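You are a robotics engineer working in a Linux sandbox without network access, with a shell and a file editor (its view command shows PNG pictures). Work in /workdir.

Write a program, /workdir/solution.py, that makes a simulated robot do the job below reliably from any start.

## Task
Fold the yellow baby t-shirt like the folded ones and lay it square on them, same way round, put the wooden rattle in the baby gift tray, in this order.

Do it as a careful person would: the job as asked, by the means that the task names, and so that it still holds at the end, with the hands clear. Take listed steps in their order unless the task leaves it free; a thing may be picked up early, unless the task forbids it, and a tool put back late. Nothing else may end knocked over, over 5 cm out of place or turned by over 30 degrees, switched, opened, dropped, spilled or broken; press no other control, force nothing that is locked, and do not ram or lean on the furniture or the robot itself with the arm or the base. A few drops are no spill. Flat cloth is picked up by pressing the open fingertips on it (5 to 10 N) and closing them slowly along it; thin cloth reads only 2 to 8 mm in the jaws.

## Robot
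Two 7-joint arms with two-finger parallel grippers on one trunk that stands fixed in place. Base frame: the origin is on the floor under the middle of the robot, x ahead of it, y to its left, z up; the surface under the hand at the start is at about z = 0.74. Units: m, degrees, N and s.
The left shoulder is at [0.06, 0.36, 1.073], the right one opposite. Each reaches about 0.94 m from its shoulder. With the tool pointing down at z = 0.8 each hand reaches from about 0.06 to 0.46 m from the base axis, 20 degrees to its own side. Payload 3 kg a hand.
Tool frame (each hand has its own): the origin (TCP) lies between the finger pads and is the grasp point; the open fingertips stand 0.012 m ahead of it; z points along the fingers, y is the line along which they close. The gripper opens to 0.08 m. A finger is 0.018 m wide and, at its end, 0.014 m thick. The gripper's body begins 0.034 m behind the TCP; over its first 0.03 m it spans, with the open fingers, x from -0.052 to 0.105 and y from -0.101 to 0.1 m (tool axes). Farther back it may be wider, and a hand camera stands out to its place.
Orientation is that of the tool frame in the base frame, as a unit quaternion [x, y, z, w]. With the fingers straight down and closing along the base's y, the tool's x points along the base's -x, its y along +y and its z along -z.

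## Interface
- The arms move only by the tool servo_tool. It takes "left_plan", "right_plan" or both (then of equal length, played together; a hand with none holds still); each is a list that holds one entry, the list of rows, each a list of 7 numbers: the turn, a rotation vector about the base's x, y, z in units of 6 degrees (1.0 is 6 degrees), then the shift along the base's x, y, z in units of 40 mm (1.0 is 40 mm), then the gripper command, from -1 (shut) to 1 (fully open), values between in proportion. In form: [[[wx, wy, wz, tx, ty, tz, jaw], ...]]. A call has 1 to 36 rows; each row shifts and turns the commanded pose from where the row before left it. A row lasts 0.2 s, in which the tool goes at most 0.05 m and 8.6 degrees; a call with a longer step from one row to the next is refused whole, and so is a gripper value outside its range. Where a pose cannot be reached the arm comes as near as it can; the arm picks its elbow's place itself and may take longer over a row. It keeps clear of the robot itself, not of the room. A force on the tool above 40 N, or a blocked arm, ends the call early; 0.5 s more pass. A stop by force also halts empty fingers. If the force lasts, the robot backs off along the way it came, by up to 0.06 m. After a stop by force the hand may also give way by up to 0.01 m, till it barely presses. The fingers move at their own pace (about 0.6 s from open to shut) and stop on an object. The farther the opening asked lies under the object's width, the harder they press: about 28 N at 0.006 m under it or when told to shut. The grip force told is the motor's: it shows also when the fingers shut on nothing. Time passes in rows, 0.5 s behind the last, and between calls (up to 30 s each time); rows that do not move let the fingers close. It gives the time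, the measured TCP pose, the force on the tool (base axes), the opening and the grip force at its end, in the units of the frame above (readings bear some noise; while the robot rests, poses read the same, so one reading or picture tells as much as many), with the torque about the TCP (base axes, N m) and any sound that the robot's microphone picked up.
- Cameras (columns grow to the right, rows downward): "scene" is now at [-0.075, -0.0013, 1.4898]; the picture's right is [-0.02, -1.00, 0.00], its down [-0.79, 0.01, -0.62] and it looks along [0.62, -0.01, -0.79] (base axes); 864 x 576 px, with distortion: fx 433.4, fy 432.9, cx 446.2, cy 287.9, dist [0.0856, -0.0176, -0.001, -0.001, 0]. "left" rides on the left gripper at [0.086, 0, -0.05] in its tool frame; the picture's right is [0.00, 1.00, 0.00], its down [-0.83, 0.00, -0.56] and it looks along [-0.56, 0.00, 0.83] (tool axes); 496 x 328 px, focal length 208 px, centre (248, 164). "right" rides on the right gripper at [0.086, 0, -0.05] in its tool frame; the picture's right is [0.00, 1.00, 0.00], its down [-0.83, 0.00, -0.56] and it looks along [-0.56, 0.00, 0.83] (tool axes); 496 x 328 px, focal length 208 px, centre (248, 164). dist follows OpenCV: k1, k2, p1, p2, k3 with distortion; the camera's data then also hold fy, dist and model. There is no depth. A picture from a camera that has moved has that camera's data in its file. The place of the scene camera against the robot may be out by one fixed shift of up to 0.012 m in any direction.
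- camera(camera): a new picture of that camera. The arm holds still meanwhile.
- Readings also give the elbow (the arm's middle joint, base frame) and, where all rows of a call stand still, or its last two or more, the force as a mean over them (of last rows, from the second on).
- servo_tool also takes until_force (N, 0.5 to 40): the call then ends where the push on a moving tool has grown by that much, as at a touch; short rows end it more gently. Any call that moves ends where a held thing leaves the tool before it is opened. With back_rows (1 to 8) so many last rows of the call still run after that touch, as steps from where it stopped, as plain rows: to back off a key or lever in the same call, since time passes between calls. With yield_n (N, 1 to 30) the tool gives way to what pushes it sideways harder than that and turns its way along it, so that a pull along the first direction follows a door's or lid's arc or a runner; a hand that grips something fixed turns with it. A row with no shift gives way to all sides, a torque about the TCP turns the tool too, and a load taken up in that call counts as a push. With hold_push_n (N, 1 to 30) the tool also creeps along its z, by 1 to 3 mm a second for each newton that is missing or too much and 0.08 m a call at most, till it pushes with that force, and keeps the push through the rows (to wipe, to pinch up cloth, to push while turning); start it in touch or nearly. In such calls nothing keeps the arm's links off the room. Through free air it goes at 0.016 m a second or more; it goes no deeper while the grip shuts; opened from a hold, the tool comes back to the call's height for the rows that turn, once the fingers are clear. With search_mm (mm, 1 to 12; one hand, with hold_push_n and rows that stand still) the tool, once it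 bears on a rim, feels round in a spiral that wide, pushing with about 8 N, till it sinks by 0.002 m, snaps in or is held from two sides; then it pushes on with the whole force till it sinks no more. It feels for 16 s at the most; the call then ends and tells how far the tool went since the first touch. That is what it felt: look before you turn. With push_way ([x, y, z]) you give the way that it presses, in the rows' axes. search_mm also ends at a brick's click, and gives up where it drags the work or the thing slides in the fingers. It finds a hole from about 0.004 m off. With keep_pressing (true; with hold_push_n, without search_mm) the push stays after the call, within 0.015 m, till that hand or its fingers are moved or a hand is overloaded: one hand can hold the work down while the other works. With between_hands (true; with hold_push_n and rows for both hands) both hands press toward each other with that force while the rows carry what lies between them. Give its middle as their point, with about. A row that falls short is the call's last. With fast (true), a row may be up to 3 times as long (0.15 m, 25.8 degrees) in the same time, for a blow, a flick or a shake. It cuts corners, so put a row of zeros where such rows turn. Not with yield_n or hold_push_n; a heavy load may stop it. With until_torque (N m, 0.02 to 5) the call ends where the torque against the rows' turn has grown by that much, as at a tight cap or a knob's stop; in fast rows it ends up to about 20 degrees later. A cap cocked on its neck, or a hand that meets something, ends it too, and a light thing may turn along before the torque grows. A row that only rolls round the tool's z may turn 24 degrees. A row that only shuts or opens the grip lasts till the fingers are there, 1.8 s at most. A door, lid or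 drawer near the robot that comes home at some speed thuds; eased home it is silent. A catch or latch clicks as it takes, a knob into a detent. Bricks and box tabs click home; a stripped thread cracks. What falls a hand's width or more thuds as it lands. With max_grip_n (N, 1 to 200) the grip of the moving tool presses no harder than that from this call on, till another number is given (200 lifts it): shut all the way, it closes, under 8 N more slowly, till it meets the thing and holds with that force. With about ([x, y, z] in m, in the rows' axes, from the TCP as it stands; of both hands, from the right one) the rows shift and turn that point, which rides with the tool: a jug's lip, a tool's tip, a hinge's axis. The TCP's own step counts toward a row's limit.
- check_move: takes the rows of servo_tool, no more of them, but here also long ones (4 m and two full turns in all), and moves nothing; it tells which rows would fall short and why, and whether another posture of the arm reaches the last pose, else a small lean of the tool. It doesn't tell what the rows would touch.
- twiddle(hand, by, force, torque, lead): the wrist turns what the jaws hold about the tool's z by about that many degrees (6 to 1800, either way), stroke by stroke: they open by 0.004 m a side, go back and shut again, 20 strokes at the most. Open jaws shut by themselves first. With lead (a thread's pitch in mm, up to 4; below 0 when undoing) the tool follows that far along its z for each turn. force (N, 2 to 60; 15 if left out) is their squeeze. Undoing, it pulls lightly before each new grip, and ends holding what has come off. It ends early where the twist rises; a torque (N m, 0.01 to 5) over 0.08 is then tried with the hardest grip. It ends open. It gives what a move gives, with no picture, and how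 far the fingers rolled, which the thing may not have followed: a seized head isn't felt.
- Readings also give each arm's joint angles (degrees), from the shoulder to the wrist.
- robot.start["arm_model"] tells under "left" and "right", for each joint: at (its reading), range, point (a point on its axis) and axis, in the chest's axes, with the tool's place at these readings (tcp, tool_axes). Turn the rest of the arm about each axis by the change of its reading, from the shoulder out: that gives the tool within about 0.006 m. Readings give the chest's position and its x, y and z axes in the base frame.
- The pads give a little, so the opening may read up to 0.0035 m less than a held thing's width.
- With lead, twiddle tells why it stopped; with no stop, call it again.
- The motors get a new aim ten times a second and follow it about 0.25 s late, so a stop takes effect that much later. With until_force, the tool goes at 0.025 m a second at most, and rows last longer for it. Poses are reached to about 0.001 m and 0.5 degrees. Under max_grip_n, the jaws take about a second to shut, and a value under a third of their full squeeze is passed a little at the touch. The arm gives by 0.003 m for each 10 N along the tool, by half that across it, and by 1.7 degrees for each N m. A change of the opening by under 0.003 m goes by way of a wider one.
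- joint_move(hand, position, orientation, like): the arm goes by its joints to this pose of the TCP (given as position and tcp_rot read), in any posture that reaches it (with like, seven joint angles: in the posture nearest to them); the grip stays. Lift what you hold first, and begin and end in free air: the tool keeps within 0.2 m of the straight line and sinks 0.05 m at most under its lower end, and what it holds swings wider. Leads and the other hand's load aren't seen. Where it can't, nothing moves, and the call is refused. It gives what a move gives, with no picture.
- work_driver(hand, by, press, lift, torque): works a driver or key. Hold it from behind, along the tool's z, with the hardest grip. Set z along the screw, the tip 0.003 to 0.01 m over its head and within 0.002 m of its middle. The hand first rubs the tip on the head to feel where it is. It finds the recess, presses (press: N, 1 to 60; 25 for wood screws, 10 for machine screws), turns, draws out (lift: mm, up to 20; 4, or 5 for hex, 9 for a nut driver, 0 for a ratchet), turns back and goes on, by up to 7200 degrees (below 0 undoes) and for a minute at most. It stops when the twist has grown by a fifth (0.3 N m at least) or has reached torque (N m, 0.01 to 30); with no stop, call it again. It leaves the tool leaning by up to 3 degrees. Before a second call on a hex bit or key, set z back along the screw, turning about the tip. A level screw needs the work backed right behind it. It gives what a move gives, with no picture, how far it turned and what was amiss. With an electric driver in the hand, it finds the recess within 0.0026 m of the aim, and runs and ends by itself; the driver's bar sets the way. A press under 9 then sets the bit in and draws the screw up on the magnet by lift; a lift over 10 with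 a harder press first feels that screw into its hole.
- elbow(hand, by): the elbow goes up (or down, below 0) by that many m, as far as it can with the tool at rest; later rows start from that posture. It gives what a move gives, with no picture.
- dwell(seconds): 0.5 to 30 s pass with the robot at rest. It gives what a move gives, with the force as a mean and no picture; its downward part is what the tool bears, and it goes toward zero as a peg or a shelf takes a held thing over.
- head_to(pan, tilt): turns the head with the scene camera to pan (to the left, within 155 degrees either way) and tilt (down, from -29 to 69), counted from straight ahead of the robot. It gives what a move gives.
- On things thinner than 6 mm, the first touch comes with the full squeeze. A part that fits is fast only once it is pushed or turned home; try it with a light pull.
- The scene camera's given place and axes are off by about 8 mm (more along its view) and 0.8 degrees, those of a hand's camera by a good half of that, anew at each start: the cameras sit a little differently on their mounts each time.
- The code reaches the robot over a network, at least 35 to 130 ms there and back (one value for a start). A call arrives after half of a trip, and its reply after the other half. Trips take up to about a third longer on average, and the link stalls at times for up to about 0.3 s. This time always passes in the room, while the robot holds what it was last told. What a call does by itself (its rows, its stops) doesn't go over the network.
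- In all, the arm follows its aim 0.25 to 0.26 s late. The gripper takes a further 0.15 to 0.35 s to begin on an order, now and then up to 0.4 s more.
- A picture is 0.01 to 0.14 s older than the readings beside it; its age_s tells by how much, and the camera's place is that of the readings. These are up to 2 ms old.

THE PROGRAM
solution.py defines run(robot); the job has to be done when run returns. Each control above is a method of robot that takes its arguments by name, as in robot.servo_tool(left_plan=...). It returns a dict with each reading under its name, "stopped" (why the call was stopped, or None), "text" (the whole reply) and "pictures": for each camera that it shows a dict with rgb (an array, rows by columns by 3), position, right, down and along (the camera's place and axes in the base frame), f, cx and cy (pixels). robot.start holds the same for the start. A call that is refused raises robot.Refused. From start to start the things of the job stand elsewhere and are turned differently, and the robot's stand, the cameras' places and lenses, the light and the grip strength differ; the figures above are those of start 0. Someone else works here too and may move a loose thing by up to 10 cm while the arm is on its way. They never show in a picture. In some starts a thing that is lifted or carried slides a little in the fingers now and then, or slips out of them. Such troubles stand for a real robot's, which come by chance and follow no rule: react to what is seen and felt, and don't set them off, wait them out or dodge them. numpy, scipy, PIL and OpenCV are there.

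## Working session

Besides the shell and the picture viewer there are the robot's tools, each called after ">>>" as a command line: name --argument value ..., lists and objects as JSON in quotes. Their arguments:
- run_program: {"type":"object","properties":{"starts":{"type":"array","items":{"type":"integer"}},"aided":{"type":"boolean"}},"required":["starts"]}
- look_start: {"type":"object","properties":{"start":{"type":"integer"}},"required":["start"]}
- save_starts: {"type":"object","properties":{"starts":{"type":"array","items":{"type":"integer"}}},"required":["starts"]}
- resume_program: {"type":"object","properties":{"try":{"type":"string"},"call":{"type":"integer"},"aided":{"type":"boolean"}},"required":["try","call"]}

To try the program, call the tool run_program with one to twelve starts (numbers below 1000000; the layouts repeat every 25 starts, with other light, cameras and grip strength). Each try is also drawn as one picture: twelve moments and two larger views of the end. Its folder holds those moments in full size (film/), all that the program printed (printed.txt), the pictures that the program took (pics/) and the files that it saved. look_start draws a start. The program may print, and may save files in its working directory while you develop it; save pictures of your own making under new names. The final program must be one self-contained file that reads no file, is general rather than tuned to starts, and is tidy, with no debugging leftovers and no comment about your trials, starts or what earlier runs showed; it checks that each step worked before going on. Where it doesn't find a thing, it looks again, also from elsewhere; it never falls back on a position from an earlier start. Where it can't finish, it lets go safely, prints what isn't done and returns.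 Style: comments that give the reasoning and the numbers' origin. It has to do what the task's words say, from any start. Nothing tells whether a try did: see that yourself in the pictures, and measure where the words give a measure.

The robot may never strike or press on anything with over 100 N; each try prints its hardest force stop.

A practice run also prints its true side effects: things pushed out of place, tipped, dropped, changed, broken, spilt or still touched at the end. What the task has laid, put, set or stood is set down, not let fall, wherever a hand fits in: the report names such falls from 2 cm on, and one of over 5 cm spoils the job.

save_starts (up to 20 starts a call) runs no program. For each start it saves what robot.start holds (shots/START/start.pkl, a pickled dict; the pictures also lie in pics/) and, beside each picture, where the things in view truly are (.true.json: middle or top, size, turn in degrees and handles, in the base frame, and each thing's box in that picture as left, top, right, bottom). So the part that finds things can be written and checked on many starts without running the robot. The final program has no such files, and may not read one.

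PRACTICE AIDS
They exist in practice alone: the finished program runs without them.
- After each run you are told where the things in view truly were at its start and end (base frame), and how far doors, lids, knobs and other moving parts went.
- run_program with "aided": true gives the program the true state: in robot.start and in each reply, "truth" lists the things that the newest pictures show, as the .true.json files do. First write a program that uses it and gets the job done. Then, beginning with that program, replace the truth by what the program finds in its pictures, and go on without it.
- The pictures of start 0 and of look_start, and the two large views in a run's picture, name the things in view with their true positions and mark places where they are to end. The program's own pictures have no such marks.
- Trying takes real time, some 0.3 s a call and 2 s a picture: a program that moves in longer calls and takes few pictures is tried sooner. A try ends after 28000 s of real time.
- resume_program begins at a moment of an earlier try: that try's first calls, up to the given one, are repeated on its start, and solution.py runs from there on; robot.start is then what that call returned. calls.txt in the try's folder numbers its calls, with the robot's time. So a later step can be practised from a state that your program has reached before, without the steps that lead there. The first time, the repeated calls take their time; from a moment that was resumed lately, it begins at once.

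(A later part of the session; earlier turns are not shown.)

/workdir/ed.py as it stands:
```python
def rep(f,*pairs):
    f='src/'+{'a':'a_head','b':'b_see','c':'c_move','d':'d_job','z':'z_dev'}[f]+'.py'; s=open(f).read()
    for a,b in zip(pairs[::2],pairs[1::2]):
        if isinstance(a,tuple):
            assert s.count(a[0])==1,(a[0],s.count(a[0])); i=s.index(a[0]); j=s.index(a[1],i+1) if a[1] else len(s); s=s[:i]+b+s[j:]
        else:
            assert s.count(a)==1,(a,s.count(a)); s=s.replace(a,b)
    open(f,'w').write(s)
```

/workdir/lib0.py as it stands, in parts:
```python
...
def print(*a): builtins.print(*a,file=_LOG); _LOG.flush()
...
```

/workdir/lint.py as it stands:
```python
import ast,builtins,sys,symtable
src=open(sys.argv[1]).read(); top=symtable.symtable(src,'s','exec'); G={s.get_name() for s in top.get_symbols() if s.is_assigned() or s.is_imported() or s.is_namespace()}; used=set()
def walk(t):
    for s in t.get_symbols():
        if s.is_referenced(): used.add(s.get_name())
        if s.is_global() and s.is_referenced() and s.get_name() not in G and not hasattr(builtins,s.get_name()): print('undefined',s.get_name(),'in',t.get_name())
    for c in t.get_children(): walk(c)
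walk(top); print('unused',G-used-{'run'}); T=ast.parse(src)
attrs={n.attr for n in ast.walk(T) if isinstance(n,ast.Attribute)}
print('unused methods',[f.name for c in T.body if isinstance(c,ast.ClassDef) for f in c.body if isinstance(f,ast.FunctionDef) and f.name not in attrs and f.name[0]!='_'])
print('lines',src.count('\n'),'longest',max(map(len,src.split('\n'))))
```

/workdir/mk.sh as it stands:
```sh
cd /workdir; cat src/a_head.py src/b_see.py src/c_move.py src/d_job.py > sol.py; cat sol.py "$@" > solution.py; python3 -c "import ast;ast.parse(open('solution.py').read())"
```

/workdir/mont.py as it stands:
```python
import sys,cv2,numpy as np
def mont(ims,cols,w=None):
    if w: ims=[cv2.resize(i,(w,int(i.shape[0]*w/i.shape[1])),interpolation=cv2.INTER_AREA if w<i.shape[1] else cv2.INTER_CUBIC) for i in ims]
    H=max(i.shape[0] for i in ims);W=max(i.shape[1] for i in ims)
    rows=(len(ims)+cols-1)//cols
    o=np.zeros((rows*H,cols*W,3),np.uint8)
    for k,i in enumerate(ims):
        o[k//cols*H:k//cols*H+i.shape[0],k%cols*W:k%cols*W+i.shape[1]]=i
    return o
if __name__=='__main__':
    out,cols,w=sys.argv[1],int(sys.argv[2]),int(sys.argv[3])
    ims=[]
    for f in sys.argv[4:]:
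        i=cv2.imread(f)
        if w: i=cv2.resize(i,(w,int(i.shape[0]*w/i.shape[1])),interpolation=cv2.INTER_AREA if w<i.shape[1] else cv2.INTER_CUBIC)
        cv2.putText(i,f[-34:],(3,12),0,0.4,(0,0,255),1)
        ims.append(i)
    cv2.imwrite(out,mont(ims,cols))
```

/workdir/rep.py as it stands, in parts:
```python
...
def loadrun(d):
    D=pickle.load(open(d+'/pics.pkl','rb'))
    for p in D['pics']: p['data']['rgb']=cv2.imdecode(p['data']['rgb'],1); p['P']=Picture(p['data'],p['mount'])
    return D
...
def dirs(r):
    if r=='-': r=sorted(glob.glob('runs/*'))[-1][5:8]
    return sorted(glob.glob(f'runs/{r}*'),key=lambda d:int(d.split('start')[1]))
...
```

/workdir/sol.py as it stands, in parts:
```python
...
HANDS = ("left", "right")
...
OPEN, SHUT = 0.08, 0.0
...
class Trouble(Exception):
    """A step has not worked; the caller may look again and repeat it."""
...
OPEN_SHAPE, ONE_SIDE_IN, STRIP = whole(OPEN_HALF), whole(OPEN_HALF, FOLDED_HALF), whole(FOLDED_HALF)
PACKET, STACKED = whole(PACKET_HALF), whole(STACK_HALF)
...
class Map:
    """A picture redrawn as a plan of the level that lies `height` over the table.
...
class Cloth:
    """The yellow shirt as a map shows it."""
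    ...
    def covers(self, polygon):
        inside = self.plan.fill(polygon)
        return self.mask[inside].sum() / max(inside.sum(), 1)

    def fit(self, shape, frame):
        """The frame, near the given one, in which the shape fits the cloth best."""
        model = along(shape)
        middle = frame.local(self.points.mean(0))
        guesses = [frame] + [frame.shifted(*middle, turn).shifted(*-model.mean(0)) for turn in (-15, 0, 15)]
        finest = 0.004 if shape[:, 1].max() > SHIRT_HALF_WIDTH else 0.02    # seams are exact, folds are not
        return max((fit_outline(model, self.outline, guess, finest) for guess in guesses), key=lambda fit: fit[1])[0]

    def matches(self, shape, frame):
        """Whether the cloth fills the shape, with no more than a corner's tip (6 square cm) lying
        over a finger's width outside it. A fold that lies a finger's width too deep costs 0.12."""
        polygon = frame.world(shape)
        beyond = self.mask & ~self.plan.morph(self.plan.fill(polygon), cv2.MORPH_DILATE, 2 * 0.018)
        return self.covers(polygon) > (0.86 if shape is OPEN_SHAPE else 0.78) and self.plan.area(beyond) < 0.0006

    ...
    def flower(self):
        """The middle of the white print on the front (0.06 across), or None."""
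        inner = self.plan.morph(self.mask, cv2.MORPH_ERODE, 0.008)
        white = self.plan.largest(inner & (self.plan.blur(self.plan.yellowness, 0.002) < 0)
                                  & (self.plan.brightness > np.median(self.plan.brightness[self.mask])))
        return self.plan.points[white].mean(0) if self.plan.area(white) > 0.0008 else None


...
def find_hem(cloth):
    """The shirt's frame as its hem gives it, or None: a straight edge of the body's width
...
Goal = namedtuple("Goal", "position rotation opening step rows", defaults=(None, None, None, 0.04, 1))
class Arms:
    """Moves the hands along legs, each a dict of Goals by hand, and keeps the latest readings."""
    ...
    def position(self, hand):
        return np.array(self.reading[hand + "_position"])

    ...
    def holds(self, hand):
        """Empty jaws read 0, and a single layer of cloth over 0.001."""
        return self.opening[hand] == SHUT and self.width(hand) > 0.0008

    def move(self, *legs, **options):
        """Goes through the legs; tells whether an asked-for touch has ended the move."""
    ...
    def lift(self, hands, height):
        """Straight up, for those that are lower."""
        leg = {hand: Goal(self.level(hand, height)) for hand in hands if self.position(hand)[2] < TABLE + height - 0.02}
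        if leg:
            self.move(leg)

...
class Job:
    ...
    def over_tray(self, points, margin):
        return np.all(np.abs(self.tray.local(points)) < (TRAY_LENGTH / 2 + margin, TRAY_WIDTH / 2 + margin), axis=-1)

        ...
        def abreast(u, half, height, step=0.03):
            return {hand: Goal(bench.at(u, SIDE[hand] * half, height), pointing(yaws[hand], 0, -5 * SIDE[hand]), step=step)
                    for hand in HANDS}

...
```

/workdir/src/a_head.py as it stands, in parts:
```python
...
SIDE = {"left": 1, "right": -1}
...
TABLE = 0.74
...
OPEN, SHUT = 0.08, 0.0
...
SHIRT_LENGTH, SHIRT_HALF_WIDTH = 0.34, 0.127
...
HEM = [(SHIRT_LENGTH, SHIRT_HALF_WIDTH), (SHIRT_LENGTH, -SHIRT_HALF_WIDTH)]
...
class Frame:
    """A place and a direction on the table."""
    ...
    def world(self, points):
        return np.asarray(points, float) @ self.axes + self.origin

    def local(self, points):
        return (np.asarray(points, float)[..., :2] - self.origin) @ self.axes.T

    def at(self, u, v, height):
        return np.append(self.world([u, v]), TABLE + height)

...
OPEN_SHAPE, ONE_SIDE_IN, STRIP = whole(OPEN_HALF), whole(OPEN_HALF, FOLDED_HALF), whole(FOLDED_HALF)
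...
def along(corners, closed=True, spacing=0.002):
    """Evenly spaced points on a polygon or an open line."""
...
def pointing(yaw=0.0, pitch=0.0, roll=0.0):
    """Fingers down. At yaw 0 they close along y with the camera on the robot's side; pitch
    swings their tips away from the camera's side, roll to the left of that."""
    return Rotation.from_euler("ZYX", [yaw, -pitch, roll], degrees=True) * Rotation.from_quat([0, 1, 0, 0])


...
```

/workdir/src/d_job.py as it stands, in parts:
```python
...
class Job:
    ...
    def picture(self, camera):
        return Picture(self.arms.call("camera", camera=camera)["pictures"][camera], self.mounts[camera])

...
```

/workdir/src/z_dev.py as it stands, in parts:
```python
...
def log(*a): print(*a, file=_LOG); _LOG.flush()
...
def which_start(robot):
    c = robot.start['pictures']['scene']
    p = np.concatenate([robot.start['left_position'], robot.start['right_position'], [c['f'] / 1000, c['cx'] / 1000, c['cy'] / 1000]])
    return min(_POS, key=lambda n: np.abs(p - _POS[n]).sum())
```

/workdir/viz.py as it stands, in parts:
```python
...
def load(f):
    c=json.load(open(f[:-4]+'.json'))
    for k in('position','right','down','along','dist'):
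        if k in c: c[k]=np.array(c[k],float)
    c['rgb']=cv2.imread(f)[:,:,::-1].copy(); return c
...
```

View /workdir/v/c.jpg

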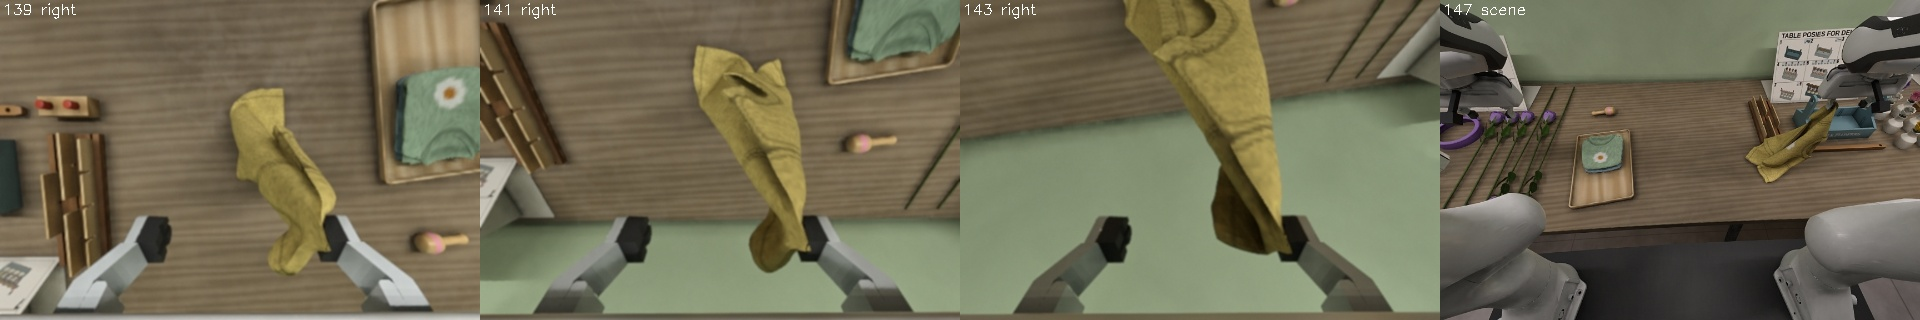

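```bash
cd /workdir && nproc && cat > t20.py <<'E'
from rep import *
from multiprocessing import Pool
def one(d):
    D=loadrun(d); b=Frame(*D['job']['bench']); o=[]
    acts=[(int(l.split()[1]),l.split()[2]) for l in open(d+'/log.txt') if l.startswith('>')]
    for p in D['pics']:
        a=[x for x in acts if x[0]<p['n']][-1][1]
        if p['cam']=='right' and p['tag'] in ('','see_shirt','turn_over/see_shirt') and a in ('spread','turn_over','shake_out','brush_out'):
            T=[t for t in p['truth'] or [] if 'own_corners' in t]
            try: c=Cloth(Map(p['P'],0.008,b.world([0.19,0]),0.3))
            except Trouble: continue
            if T: o.append((d[5:],p['n'],a,np.packbits(c.mask),c.mask.shape,c.plan.corner,np.array(T[0]['own_corners'])[:,:2],(b.origin,b.angle),c.flower()))
    return o
if __name__=='__main__':
    ds=[d for r in sys.argv[1].split(',') for d in dirs(r)]
    R=sum(map(one,ds),[]); pickle.dump(R,open('v/hem.pkl','wb')); print(len(R))
E
time python3 t20.py 042,043,044; cat > t21.py <<'E'
from rep import *
def cloth(r):
    m=np.unpackbits(r[3])[:r[4][0]*r[4][1]].reshape(r[4])>0; pl=Map.__new__(Map); pl.cell=0.001; pl.corner=r[5]; pl.valid=np.ones(r[4],bool); pl.points=pl.world(np.moveaxis(np.indices(r[4]),0,-1))
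    return Cloth(pl,m)
if __name__=='__main__':
  O=[]
  for r in pickle.load(open('v/hem.pkl','rb')):
    c=cloth(r); f=find_hem(c)
    if f is None:
        if c.area>0.085 or r[1]<45: print('missed',*r[:3])
        continue
    H=f.world(HEM); err=min(np.linalg.norm(H-r[6][:2],axis=1).max(),np.linalg.norm(H[::-1]-r[6][:2],axis=1).max())
    u,v=SHIRT_LENGTH,SHIRT_HALF_WIDTH; model=along([(u-0.08,v),(u,v),(u,-v),(u-0.08,-v)],closed=False,spacing=0.004)
    g=cKDTree(c.outline).query(f.world(model))[0]
    L=f.local(c.outline); e=L[(np.abs(L[:,1])<v-0.025)&(np.abs(L[:,0]-u)<0.04)]; res=e[:,0]-np.polyval(np.polyfit(e[:,1],e[:,0],2),e[:,1])
    O.append((err,r[0],r[1],np.mean(g<0.008),g.max(),np.sqrt(np.mean(g**2)),res.std(),np.abs(res).max()))
  good=np.array([o[3:] for o in O if o[0]<0.04]); np.set_printoptions(precision=4,suppress=True)
  print(len(good)); print(np.percentile(good,[0,2,10,50,90,98,100],axis=0))
  for o in O:
    if o[0]>=0.04: print('%.2f %s %d share %.2f max %.3f rms %.4f std %.4f mx %.4f'%o)
E
time python3 t21.py
```

```text
2
284
156
[[0.75   0.0025 0.0012 0.0002 0.0006]
 [0.875  0.0034 0.0013 0.0003 0.0007]
 [0.9615 0.0039 0.0015 0.0004 0.001 ]
 [1.     0.0057 0.0019 0.0006 0.0015]
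 [1.     0.0114 0.0034 0.001  0.0027]
 [1.     0.0246 0.0068 0.0015 0.0045]
 [1.     0.0393 0.0094 0.0017 0.0079]]
0.27 044_start200 119 share 0.70 max 0.036 rms 0.0137 std 0.0035 mx 0.0086
0.17 044_start202 141 share 0.71 max 0.020 rms 0.0085 std 0.0013 mx 0.0025
0.09 044_start202 153 share 0.74 max 0.036 rms 0.0124 std 0.0115 mx 0.0371
0.11 044_start202 173 share 0.85 max 0.016 rms 0.0050 std 0.0014 mx 0.0059
0.27 044_start203 119 share 0.82 max 0.036 rms 0.0096 std 0.0038 mx 0.0122
0.27 044_start203 121 share 0.82 max 0.033 rms 0.0093 std 0.0038 mx 0.0108
0.11 044_start203 163 share 0.76 max 0.025 rms 0.0081 std 0.0006 mx 0.0012
0.12 044_start203 165 share 0.75 max 0.023 rms 0.0079 std 0.0005 mx 0.0012
0.11 044_start203 180 share 0.78 max 0.032 rms 0.0093 std 0.0005 mx 0.0013
0.11 044_start203 182 share 0.78 max 0.032 rms 0.0094 std 0.0005 mx 0.0013
0.10 044_start203 197 share 0.79 max 0.029 rms 0.0085 std 0.0003 mx 0.0011
0.08 044_start203 212 share 0.81 max 0.022 rms 0.0068 std 0.0004 mx 0.0010
0.08 044_start203 217 share 0.81 max 0.025 rms 0.0073 std 0.0005 mx 0.0017
0.27 044_start204 120 share 0.70 max 0.036 rms 0.0135 std 0.0037 mx 0.0095
0.27 044_start204 150 share 0.70 max 0.039 rms 0.0140 std 0.0037 mx 0.0099
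0.36 044_start204 202 share 0.72 max 0.031 rms 0.0099 std 0.0040 mx 0.0101
0.10 044_start204 234 share 0.73 max 0.033 rms 0.0102 std 0.0004 mx 0.0012
0.04 044_start204 249 share 0.82 max 0.023 rms 0.0070 std 0.0013 mx 0.0026
0.04 044_start204 257 share 0.80 max 0.027 rms 0.0078 std 0.0011 mx 0.0026
0.07 044_start204 272 share 0.81 max 0.021 rms 0.0068 std 0.0009 mx 0.0022
0.07 044_start204 280 share 0.79 max 0.018 rms 0.0065 std 0.0011 mx 0.0027
0.08 044_start204 296 share 0.82 max 0.021 rms 0.0067 std 0.0008 mx 0.0026
0.08 044_start206 100 share 0.72 max 0.025 rms 0.0083 std 0.0011 mx 0.0031
0.07 044_start206 116 share 0.94 max 0.011 rms 0.0036 std 0.0007 mx 0.0020
0.07 044_start206 118 share 0.93 max 0.014 rms 0.0038 std 0.0007 mx 0.0019
0.14 044_start206 148 share 0.72 max 0.033 rms 0.0120 std 0.0030 mx 0.0078
0.14 044_start206 150 share 0.72 max 0.034 rms 0.0122 std 0.0031 mx 0.0082
0.33 044_start206 177 share 0.87 max 0.016 rms 0.0049 std 0.0005 mx 0.0012
0.26 044_start206 188 share 0.70 max 0.044 rms 0.0119 std 0.0014 mx 0.0036
0.26 044_start208 167 share 0.70 max 0.037 rms 0.0137 std 0.0044 mx 0.0111
0.04 044_start208 182 share 0.83 max 0.029 rms 0.0083 std 0.0030 mx 0.0114
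0.05 044_start208 190 share 0.82 max 0.030 rms 0.0086 std 0.0035 mx 0.0128
0.33 044_start209 143 share 0.76 max 0.017 rms 0.0068 std 0.0031 mx 0.0084
0.23 044_start209 186 share 0.79 max 0.036 rms 0.0097 std 0.0006 mx 0.0016
0.24 044_start209 208 share 0.78 max 0.019 rms 0.0069 std 0.0111 mx 0.0282
0.26 044_start210 201 share 0.72 max 0.032 rms 0.0128 std 0.0047 mx 0.0114
0.05 044_start210 216 share 0.76 max 0.030 rms 0.0088 std 0.0028 mx 0.0130
0.26 044_start211 186 share 0.70 max 0.036 rms 0.0133 std 0.0037 mx 0.0102
0.25 044_start211 262 share 0.70 max 0.041 rms 0.0126 std 0.0078 mx 0.0167
0.25 044_start2005 186 share 0.71 max 0.036 rms 0.0133 std 0.0043 mx 0.0110
0.34 044_start2005 201 share 0.75 max 0.027 rms 0.0094 std 0.0034 mx 0.0088
0.22 044_start2005 235 share 0.70 max 0.027 rms 0.0094 std 0.0098 mx 0.0205
0.27 044_start2005 250 share 0.73 max 0.034 rms 0.0095 std 0.0088 mx 0.0195
0.34 044_start2005 293 share 0.72 max 0.035 rms 0.0121 std 0.0035 mx 0.0131
0.26 044_start9001 190 share 0.71 max 0.036 rms 0.0140 std 0.0044 mx 0.0113
0.35 044_start9001 205 share 0.78 max 0.032 rms 0.0100 std 0.0039 mx 0.0093
0.28 044_start9001 239 share 0.70 max 0.043 rms 0.0143 std 0.0038 mx 0.0102
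0.25 044_start9001 254 share 0.81 max 0.022 rms 0.0063 std 0.0031 mx 0.0114
0.23 044_start9001 273 share 0.70 max 0.036 rms 0.0132 std 0.0041 mx 0.0104
real	0m18.305s
user	0m17.796s
sys	0m1.116s

real	0m37.658s
user	0m37.283s
sys	0m0.255s
```

```bash
cd /workdir && cat > t22.py <<'E'
from t21 import *
R=pickle.load(open('v/hem.pkl','rb')); last=None
for i,r in enumerate(R):
    if not r[0].startswith('044') or r[0].endswith('202') and r[1]>130: continue
    if i+1<len(R) and R[i+1][0]==r[0] and R[i+1][1]-r[1]<4: continue
    if r[0]!=last: print('\n'+r[0][9:],end=' '); last=r[0]
    c=cloth(r); s='%d%s%d'%(r[1],r[2][:2],c.area*1e4)
    if r[2] in('turn_over','brush_out') and c.area>0.07: f=c.fit(OPEN_SHAPE,Frame(*r[7])); s+='(%d%s)'%(100*c.covers(f.world(OPEN_SHAPE)),'m'*int(c.matches(OPEN_SHAPE,f)))
    print(s,end=' ')
E
python3 t22.py; cat > exp.py <<'E'
def exp(job, pic, start):
    A = job.arms; b = job.bench
    def over(h, v=0, step=0.04, yaw=0, o=None): return {'right': Goal(b.at(0.2, v, h), pointing(yaw), o, step)}
    A.move(over(0.3)); job.picture('right')
    A.move(*[over(0.3, 0.07, 0.14), over(0.3, -0.07, 0.14)] * 4, over(0.3), fast=True); job.picture('right')
    A.move(*[over(0.44, 0, 0.14), over(0.3, 0, 0.14)] * 4, fast=True); job.picture('right')
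    A.move(over(0.03, -0.1)); A.move(over(0.005, -0.1, 0.005), until_force=4)
    z = A.position('right')[2] - TABLE
    A.move(over(z, -0.16, 0.01), over(0.3, -0.1)); job.picture('right')
E
mkdir -p runs/_x; python3 res.py 044_start202 exp.py; rmdir runs/_x
```

```text
200 42sp658 57tu937(99m) 72tu882(94m) 87tu883(94m) 100sh441 119sp652 149tu651 176tu788(83) 191tu894(96m) 203sh360 222sp658 238tu939(99m) 
202 42sp661 57tu923(98m) 72tu885(94m) 87tu888(94m) 100sh557 119sp646 
203 42sp698 57tu911(96m) 72tu895(94m) 87tu900(94m) 100sh444 121sp511 136tu715(75) 151tu876(94m) 165sh535 182tu772(82) 197tu796(85) 212tu825(87m) 217br820(87m) 
204 42sp674 57tu945(99m) 73tu934(97m) 88tu943(97m) 101sh438 120sp694 150tu690 181tu686 202tu859(86) 223tu898(85) 234sh491 249tu801(86m) 257br858(89m) 272tu815(87m) 280br815(86m) 296tu817(87m) 
206 42sp653 57tu941(99m) 72tu885(94m) 87tu900(94m) 100sh393 118tu800(86m) 129sh391 150sp563 177tu803(83) 188sh520 203tu885(83) 217sh462 238sp460 257sp448 277sp574 292tu906(97m) 
208 42sp672 57tu948(99m) 72tu880(93m) 88tu904(94m) 101sh508 120sp707 135tu941(99m) 146sh476 167sp683 182tu881(87) 190tu882(87) 206tu891(95m) 212br925(98m) 
209 42sp675 57tu915(97m) 72tu896(94m) 87tu901(94m) 100sh427 122sp388 143sp710 166sp423 188sp320 208sp314 227tu436 246sp588 267sp342 289sp311 310sp357 
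210 42sp643 57tu915(96m) 72tu899(94m) 88tu902(94m) 101sh352 120sp572 141sp343 163sp349 182sp762 201sp719 216tu752(80) 232tu894(95m) 238br940(98m) 
211 42sp664 57tu923(98m) 72tu881(94m) 87tu885(94m) 100sh382 121sp507 144sp352 167sp296 186sp612 207tu850(86) 221sh453 242sp392 262sp498 285tu544 305sp581 
212 42sp666 57tu941(99m) 72tu909(96m) 87tu925(97m) 100sh545 119sp650 138sp628 154tu872(93m) 167sh543 187sp605 202tu903(96m) 207br943(99m) 
2005 42sp634 57tu927(98m) 72tu937(98m) 87tu961(99m) 100sh455 120sp645 139sp646 155tu918(98m) 166sh490 186sp697 201tu875(86) 213sh408 235sp388 250tu620 271sp455 293sp695 
9001 42sp672 57tu915(97m) 72tu891(94m) 87tu892(94m) 100sh369 122sp430 143sp629 158tu867(93m) 171sh416 190sp672 205tu749(79) 218sh368 239sp682 254tu795(82) 273sp568 288tu928(88) 304tu906(96m) 
```

>>> resume_program --try "044_start202" --call 139 --aided true

```text
start 202: the program ran to its end; ended at 335 s after 10 calls; force stops 0; side effects: bg tee is still touched; picture: runs/045_start202/film.png
truly, at the start (base frame, m): yellow baby t-shirt middle [0.453, 0.011, 0.761], its own corners (two of the hem, then the upper outer ends) [[0.389, -0.067, 0.742], [0.44, -0.053, 0.761], [0.544, -0.071, 0.743], [0.418, 0.105, 0.741]], the middle of its top edge [0.539, -0.02, 0.748], 26% lying open; wooden rattle middle [0.785, 0.337, 0.76], turned -87.0 degrees; tray top [0.482, 0.29, 0.745], turned -82.0 degrees; folded baby t-shirt middle [0.537, 0.296, 0.775], turned -81.0 degrees; folded baby t-shirt middle [0.538, 0.301, 0.755], turned -82.0 degrees; baby gift tray middle [0.482, 0.29, 0.751], turned -82.0 degrees; long lavender rose middle [0.646, 0.518, 0.754], turned 180.0 degrees; handle peg middle [0.515, -0.381, 0.771], turned -90.0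 degrees; long divider middle [0.7, -0.369, 0.768], turned 0.0 degrees; short divider middle [0.625, -0.405, 0.768], turned 0.0 degrees; short lavender rose middle [0.525, 0.562, 0.754], turned 0.0 degrees; peg block middle [0.515, -0.405, 0.757], turned -90.0 degrees; handle peg middle [0.515, -0.429, 0.771], turned -90.0 degrees; long lavender rose middle [0.646, 0.607, 0.754], turned 180.0 degrees; divider stand middle [0.7, -0.405, 0.749], turned 0.0 degrees; short divider middle [0.775, -0.405, 0.768], turned 0.0 degrees
truly, at the end (base frame, m): yellow baby t-shirt middle [0.552, -0.107, 0.841], its own corners (two of the hem, then the upper outer ends) [[0.59, -0.046, 0.774], [0.577, -0.085, 0.742], [0.529, -0.074, 0.741], [0.575, -0.167, 1.031]], the middle of its top edge [0.586, -0.161, 0.884], 19% lying open; wooden rattle middle [0.785, 0.337, 0.76], turned -87.0 degrees; tray top [0.482, 0.29, 0.745], turned -82.0 degrees; long lavender rose middle [0.646, 0.518, 0.754], turned 180.0 degrees; long lavender rose middle [0.646, 0.607, 0.754], turned 180.0 degrees; handle peg middle [0.515, -0.381, 0.771], turned -90.0 degrees; short lavender rose middle [0.525, 0.562, 0.754], turned 0.0 degrees; folded baby t-shirt middle [0.537, 0.296, 0.775], turned -81.0 degrees; short divider middle [0.625, -0.405, 0.768], turned 0.0 degrees; folded baby t-shirt middle [0.538, 0.301, 0.755], turned -82.0 degrees; long divider middle [0.7, -0.369, 0.768], turned 0.0 degrees; short lavender rose middle [0.525, 0.652, 0.754], turned 0.0 degrees; handle peg middle [0.515, -0.429, 0.771], turned -90.0 degrees; peg block middle [0.515, -0.405, 0.757], turned -90.0 degrees; baby gift tray middle [0.482, 0.29, 0.751], turned -82.0 degrees; short lavender rose middle [0.525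, 0.712, 0.754], turned 0.0 degrees
```

```bash
cd /workdir && cat > exp.py <<'E'
def exp(job, pic, start):
    A = job.arms; b = job.bench
    def over(h, v=0, step=0.04, o=None, hand='right'): return {hand: Goal(b.at(0.2, v, h), pointing(0, 0, -8 * SIDE[hand]), o, step)}
    A.move(over(0.4, 0.15, o=OPEN)); A.move(over(0.4, 0.15, o=0.0), {'right': Goal(rows=4)}, max_grip_n=200); A.move(over(0.4, 0.15, o=OPEN), {'right': Goal(rows=4)}); job.picture('right')
    A.move(over(0.28, 0.12), over(0.04, -0.12))
    A.move(over(0.15, 0.09, o=0.02, hand='left'), over(0.05, 0.09, hand='left')); A.move(over(0.005, 0.09, 0.005, hand='left'), until_force=12)
    job.picture('scene')
    for k in range(1, 5): A.move(over(0.04 + 0.025 * k, -0.12 - 0.02 * k, 0.01))
    A.move(over(0.2, 0.12, hand='left')); job.picture('right'); job.picture('scene')
E
python3 res.py 044_start202 exp.py
```

```text
(no output)
```

>>> resume_program --try "044_start202" --call 139 --aided true

```text
start 202: the program ran to its end; ended at 344 s after 15 calls; force stops 0; side effects: none; picture: runs/046_start202/film.png
truly, at the start (base frame, m): yellow baby t-shirt middle [0.453, 0.011, 0.761], its own corners (two of the hem, then the upper outer ends) [[0.389, -0.067, 0.742], [0.44, -0.053, 0.761], [0.544, -0.071, 0.743], [0.418, 0.105, 0.741]], the middle of its top edge [0.539, -0.02, 0.748], 26% lying open; wooden rattle middle [0.785, 0.337, 0.76], turned -87.0 degrees; tray top [0.482, 0.29, 0.745], turned -82.0 degrees; folded baby t-shirt middle [0.537, 0.296, 0.775], turned -81.0 degrees; folded baby t-shirt middle [0.538, 0.301, 0.755], turned -82.0 degrees; baby gift tray middle [0.482, 0.29, 0.751], turned -82.0 degrees; long lavender rose middle [0.646, 0.518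, 0.754], turned 180.0 degrees; handle peg middle [0.515, -0.381, 0.771], turned -90.0 degrees; long divider middle [0.7, -0.369, 0.768], turned 0.0 degrees; short divider middle [0.625, -0.405, 0.768], turned 0.0 degrees; short lavender rose middle [0.525, 0.562, 0.754], turned 0.0 degrees; peg block middle [0.515, -0.405, 0.757], turned -90.0 degrees; handle peg middle [0.515, -0.429, 0.771], turned -90.0 degrees; long lavender rose middle [0.646, 0.607, 0.754], turned 180.0 degrees; divider stand middle [0.7, -0.405, 0.749], turned 0.0 degrees; short divider middle [0.775, -0.405, 0.768], turned 0.0 degrees
truly, at the end (base frame, m): yellow baby t-shirt middle [0.56, 0.058, 0.762], its own corners (two of the hem, then the upper outer ends) [[0.637, 0.118, 0.742], [0.58, 0.064, 0.741], [0.511, 0.036, 0.741], [0.626, 0.032, 0.748]], the middle of its top edge [0.556, 0.003, 0.745], 25% lying open; wooden rattle middle [0.785, 0.337, 0.76], turned -87.0 degrees; tray top [0.482, 0.29, 0.745], turned -82.0 degrees; handle peg middle [0.515, -0.381, 0.771], turned -90.0 degrees; short divider middle [0.625, -0.405, 0.768], turned 0.0 degrees; peg block middle [0.515, -0.405, 0.757], turned -90.0 degrees; handle peg middle [0.515, -0.429, 0.771], turned -90.0 degrees; long divider middle [0.7, -0.369, 0.768], turned 0.0 degrees; divider stand middle [0.7, -0.405, 0.749], turned 0.0 degrees; short divider middle [0.7, -0.441, 0.768], turned 0.0 degrees; short divider middle [0.775, -0.405, 0.768], turned 0.0 degrees; folded baby t-shirt middle [0.537, 0.296, 0.775], turned -81.0 degrees; folded baby t-shirt middle [0.538, 0.301, 0.755], turned -82.0 degrees; baby gift tray middle [0.482, 0.29, 0.751], turned -82.0 degrees
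```

```bash
cd /workdir && sed 's/q\[[^]]*\]//g' runs/046_start202/log.txt | cut -c1-150
```

```text
   . 140 t 322.4  | r [0.56  0.07  1.141] F[-1.0, -0.1, -0.7] w0.0796 g0.1 
   . 141 t 324.1  | r [0.561 0.07  1.14 ] F[-0.1, -0.4, -0.5] w0.0023 g39.5 
   . 142 t 325.9  | r [0.56 0.07 1.14] F[0.3, 0.0, -0.7] w0.0795 g0.0 
  true 143 (268,198,2) (219,142,1) (152,116,1) (262,113,9) (197,86,8) top 0.084 0.23
   . 144 t 329.3  | r [ 0.559 -0.2    0.78 ] F[0.4, -0.1, -0.4] w0.0795 g0.1 
   . 145 t 333.5  | l [0.56  0.01  0.789] F[-0.3, -0.4, 0.8] w0.0228 g0.0 
   . 146 t 335.8  | l [0.56  0.009 0.763] F[-0.7, 0.6, 3.6] w0.02 g0.0 
   . 148 t 337.5  | r [ 0.56  -0.22   0.805] F[0.3, 0.8, -0.6] w0.0795 g0.0 
   . 149 t 338.9  | r [ 0.561 -0.239  0.83 ] F[-0.7, -0.4, 0.5] w0.0795 g0.0 
   . 150 t 340.4  | r [ 0.56  -0.26   0.855] F[0.2, -0.3, -0.5] w0.0795 g0.0 
   . 151 t 341.8  | r [ 0.559 -0.281  0.879] F[0.6, -0.6, -0.4] w0.0795 g0.0 
   . 152 t 343.4  | l [0.559 0.042 0.938] F[-0.1, -0.2, -0.6] w0.0202 g0.0 
  true 153 (277,198,2) (220,144,1) (151,116,1) (266,112,8) (196,83,6) top 0.067 0.25
END 154 real 66
```

```bash
cd /workdir && cat > p.py <<'E'
from ed import rep
rep('b','return frame if share > 0.7 else None','return frame if share > 0.86 else None',
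'''between two square corners."""''','''between two square corners. A sleeve and a shoulder can mimic up to 0.85 of that."""''',
'(0.86 if shape is OPEN_SHAPE','(0.91 if shape is OPEN_SHAPE',
'''A fold that lies a finger's width too deep costs 0.12."""''','''Two cuffs turned over cost the open shirt 0.07 of its area, and a
        fold that lies a finger's width too deep costs the folded one 0.12."""''')
rep('c','''    def let_go(self):''','''    def snap(self):
        """Cloth that has been squeezed may cling to a pad; shutting and opening the jaws once more frees it."""
        self.move(*({hand: Goal(opening=opening, rows=3) for hand in HANDS} for opening in (SHUT, OPEN)), max_grip_n=200)

    def let_go(self):''',
'''rows=3) for hand in HANDS})
        for hand in HANDS:
            try:''','''rows=3) for hand in HANDS})
            self.lift(HANDS, 0.16)
            self.snap()
        for hand in HANDS:
            try:''')
rep('d','''abreast(0.3, half, 0.16))
''','''abreast(0.3, half, 0.16))
        self.arms.snap()
''',
'''        if self.over_tray(cloth.points, 0).mean() < 0.2:
''','''        twisted = last and cloth.area < 0.04      # spread by any two corners, it should cover 0.06
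        if not twisted and self.over_tray(cloth.points, 0).mean() < 0.2:
''')
E
python3 p.py; cat > x.py <<'E'
_run0 = _run
def _run(robot):
    v = which_start(robot) - 25; log('VARIANT', v); st = dict(done=False, k=0)
    # (where, which move call in it, hand)
    slips = {3: ('carry', 3, 'left'), 4: ('turn_over', 2, 'right'), 5: ('rattle', 'R', None), 6: ('spread', 3, 'left'), 7: ('turn_in', 1, 'right'),
             8: ('fold_up', 1, 'left'), 9: ('carry', 1, 'right'), 11: ('carry', 2, 'right')}
    force = {0: 'carry', 10: 'carry', 1: 'fold_up', 2: 'fold_side'}
    c0 = Arms.call
    def call(s, control, **k):
        hit = None
        if v in slips and not st['done'] and control == 'servo_tool' and _STK and _STK[-1] == slips[v][0] and any(s.holds(h) for h in HANDS):
            st['k'] += 1
            if st['k'] == slips[v][1] or slips[v][1] == 'R':
                hit = slips[v][2] or [h for h in HANDS if s.holds(h)][0]; st['done'] = True
                k = {a: [b[0][:max(1, len(b[0]) // 2)]] if a.endswith('_plan') else b for a, b in k.items()}
        r = c0(s, control, **k)
        if hit:
            log('NOTE slip', _N[0]); r = c0(s, 'servo_tool', **{hit + '_plan': [[[0] * 6 + [0.2]] * 4 + [[0, 0, 0, 0, 0, 0.5, 0.2]] + [[0] * 6 + [-1]] * 4]})
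        return r
    Arms.call = call
    if v in force:
        ch = Job.checked
        def checked(s, step, before, after, cloth, frame):
            r = ch(s, step, before, after, cloth, frame)
            if not st['done'] and after is {'carry': STACKED, 'fold_up': PACKET, 'fold_side': STRIP}[force[v]]:
                st['done'] = True; raise Trouble('forced')
            return r
        Job.checked = checked
    _ts = Job.see_cloth
    def sc(s, *a, **k):
        if _N[0] > 400: raise RuntimeError('enough')
        return _ts(s, *a, **k)
    Job.see_cloth = sc
    _run0(robot)
E
bash mk.sh src/z_dev.py x.py && python3 lint.py sol.py; mkdir -p old/src_047 && cp src/* old/src_047/
```

```text
unused set()
unused methods []
lines 1155 longest 136
```

```bash
cd /workdir && cat x.py && wc -l src/*.py && cat mk.sh && ls runs | tail -5
```

```text
_run0 = _run
def _run(robot):
    v = which_start(robot) - 25; log('VARIANT', v); st = dict(done=False, k=0)
    # (where, which move call in it, hand)
    slips = {3: ('carry', 3, 'left'), 4: ('turn_over', 2, 'right'), 5: ('rattle', 'R', None), 6: ('spread', 3, 'left'), 7: ('turn_in', 1, 'right'),
             8: ('fold_up', 1, 'left'), 9: ('carry', 1, 'right'), 11: ('carry', 2, 'right')}
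    force = {0: 'carry', 10: 'carry', 1: 'fold_up', 2: 'fold_side'}
    c0 = Arms.call
    def call(s, control, **k):
        hit = None
        if v in slips and not st['done'] and control == 'servo_tool' and _STK and _STK[-1] == slips[v][0] and any(s.holds(h) for h in HANDS):
            st['k'] += 1
            if st['k'] == slips[v][1] or slips[v][1] == 'R':
                hit = slips[v][2] or [h for h in HANDS if s.holds(h)][0]; st['done'] = True
                k = {a: [b[0][:max(1, len(b[0]) // 2)]] if a.endswith('_plan') else b for a, b in k.items()}
        r = c0(s, control, **k)
        if hit:
            log('NOTE slip', _N[0]); r = c0(s, 'servo_tool', **{hit + '_plan': [[[0] * 6 + [0.2]] * 4 + [[0, 0, 0, 0, 0, 0.5, 0.2]] + [[0] * 6 + [-1]] * 4]})
        return r
    Arms.call = call
    if v in force:
        ch = Job.checked
        def checked(s, step, before, after, cloth, frame):
            r = ch(s, step, before, after, cloth, frame)
            if not st['done'] and after is {'carry': STACKED, 'fold_up': PACKET, 'fold_side': STRIP}[force[v]]:
                st['done'] = True; raise Trouble('forced')
            return r
        Job.checked = checked
    _ts = Job.see_cloth
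    def sc(s, *a, **k):
        if _N[0] > 400: raise RuntimeError('enough')
        return _ts(s, *a, **k)
    Job.see_cloth = sc
    _run0(robot)
  163 src/a_head.py
  373 src/b_see.py
  138 src/c_move.py
  481 src/d_job.py
   64 src/z_dev.py
 1219 total
cd /workdir; cat src/a_head.py src/b_see.py src/c_move.py src/d_job.py > sol.py; cat sol.py "$@" > solution.py; python3 -c "import ast;ast.parse(open('solution.py').read())"
044_start211
044_start212
044_start9001
045_start202
046_start202
```

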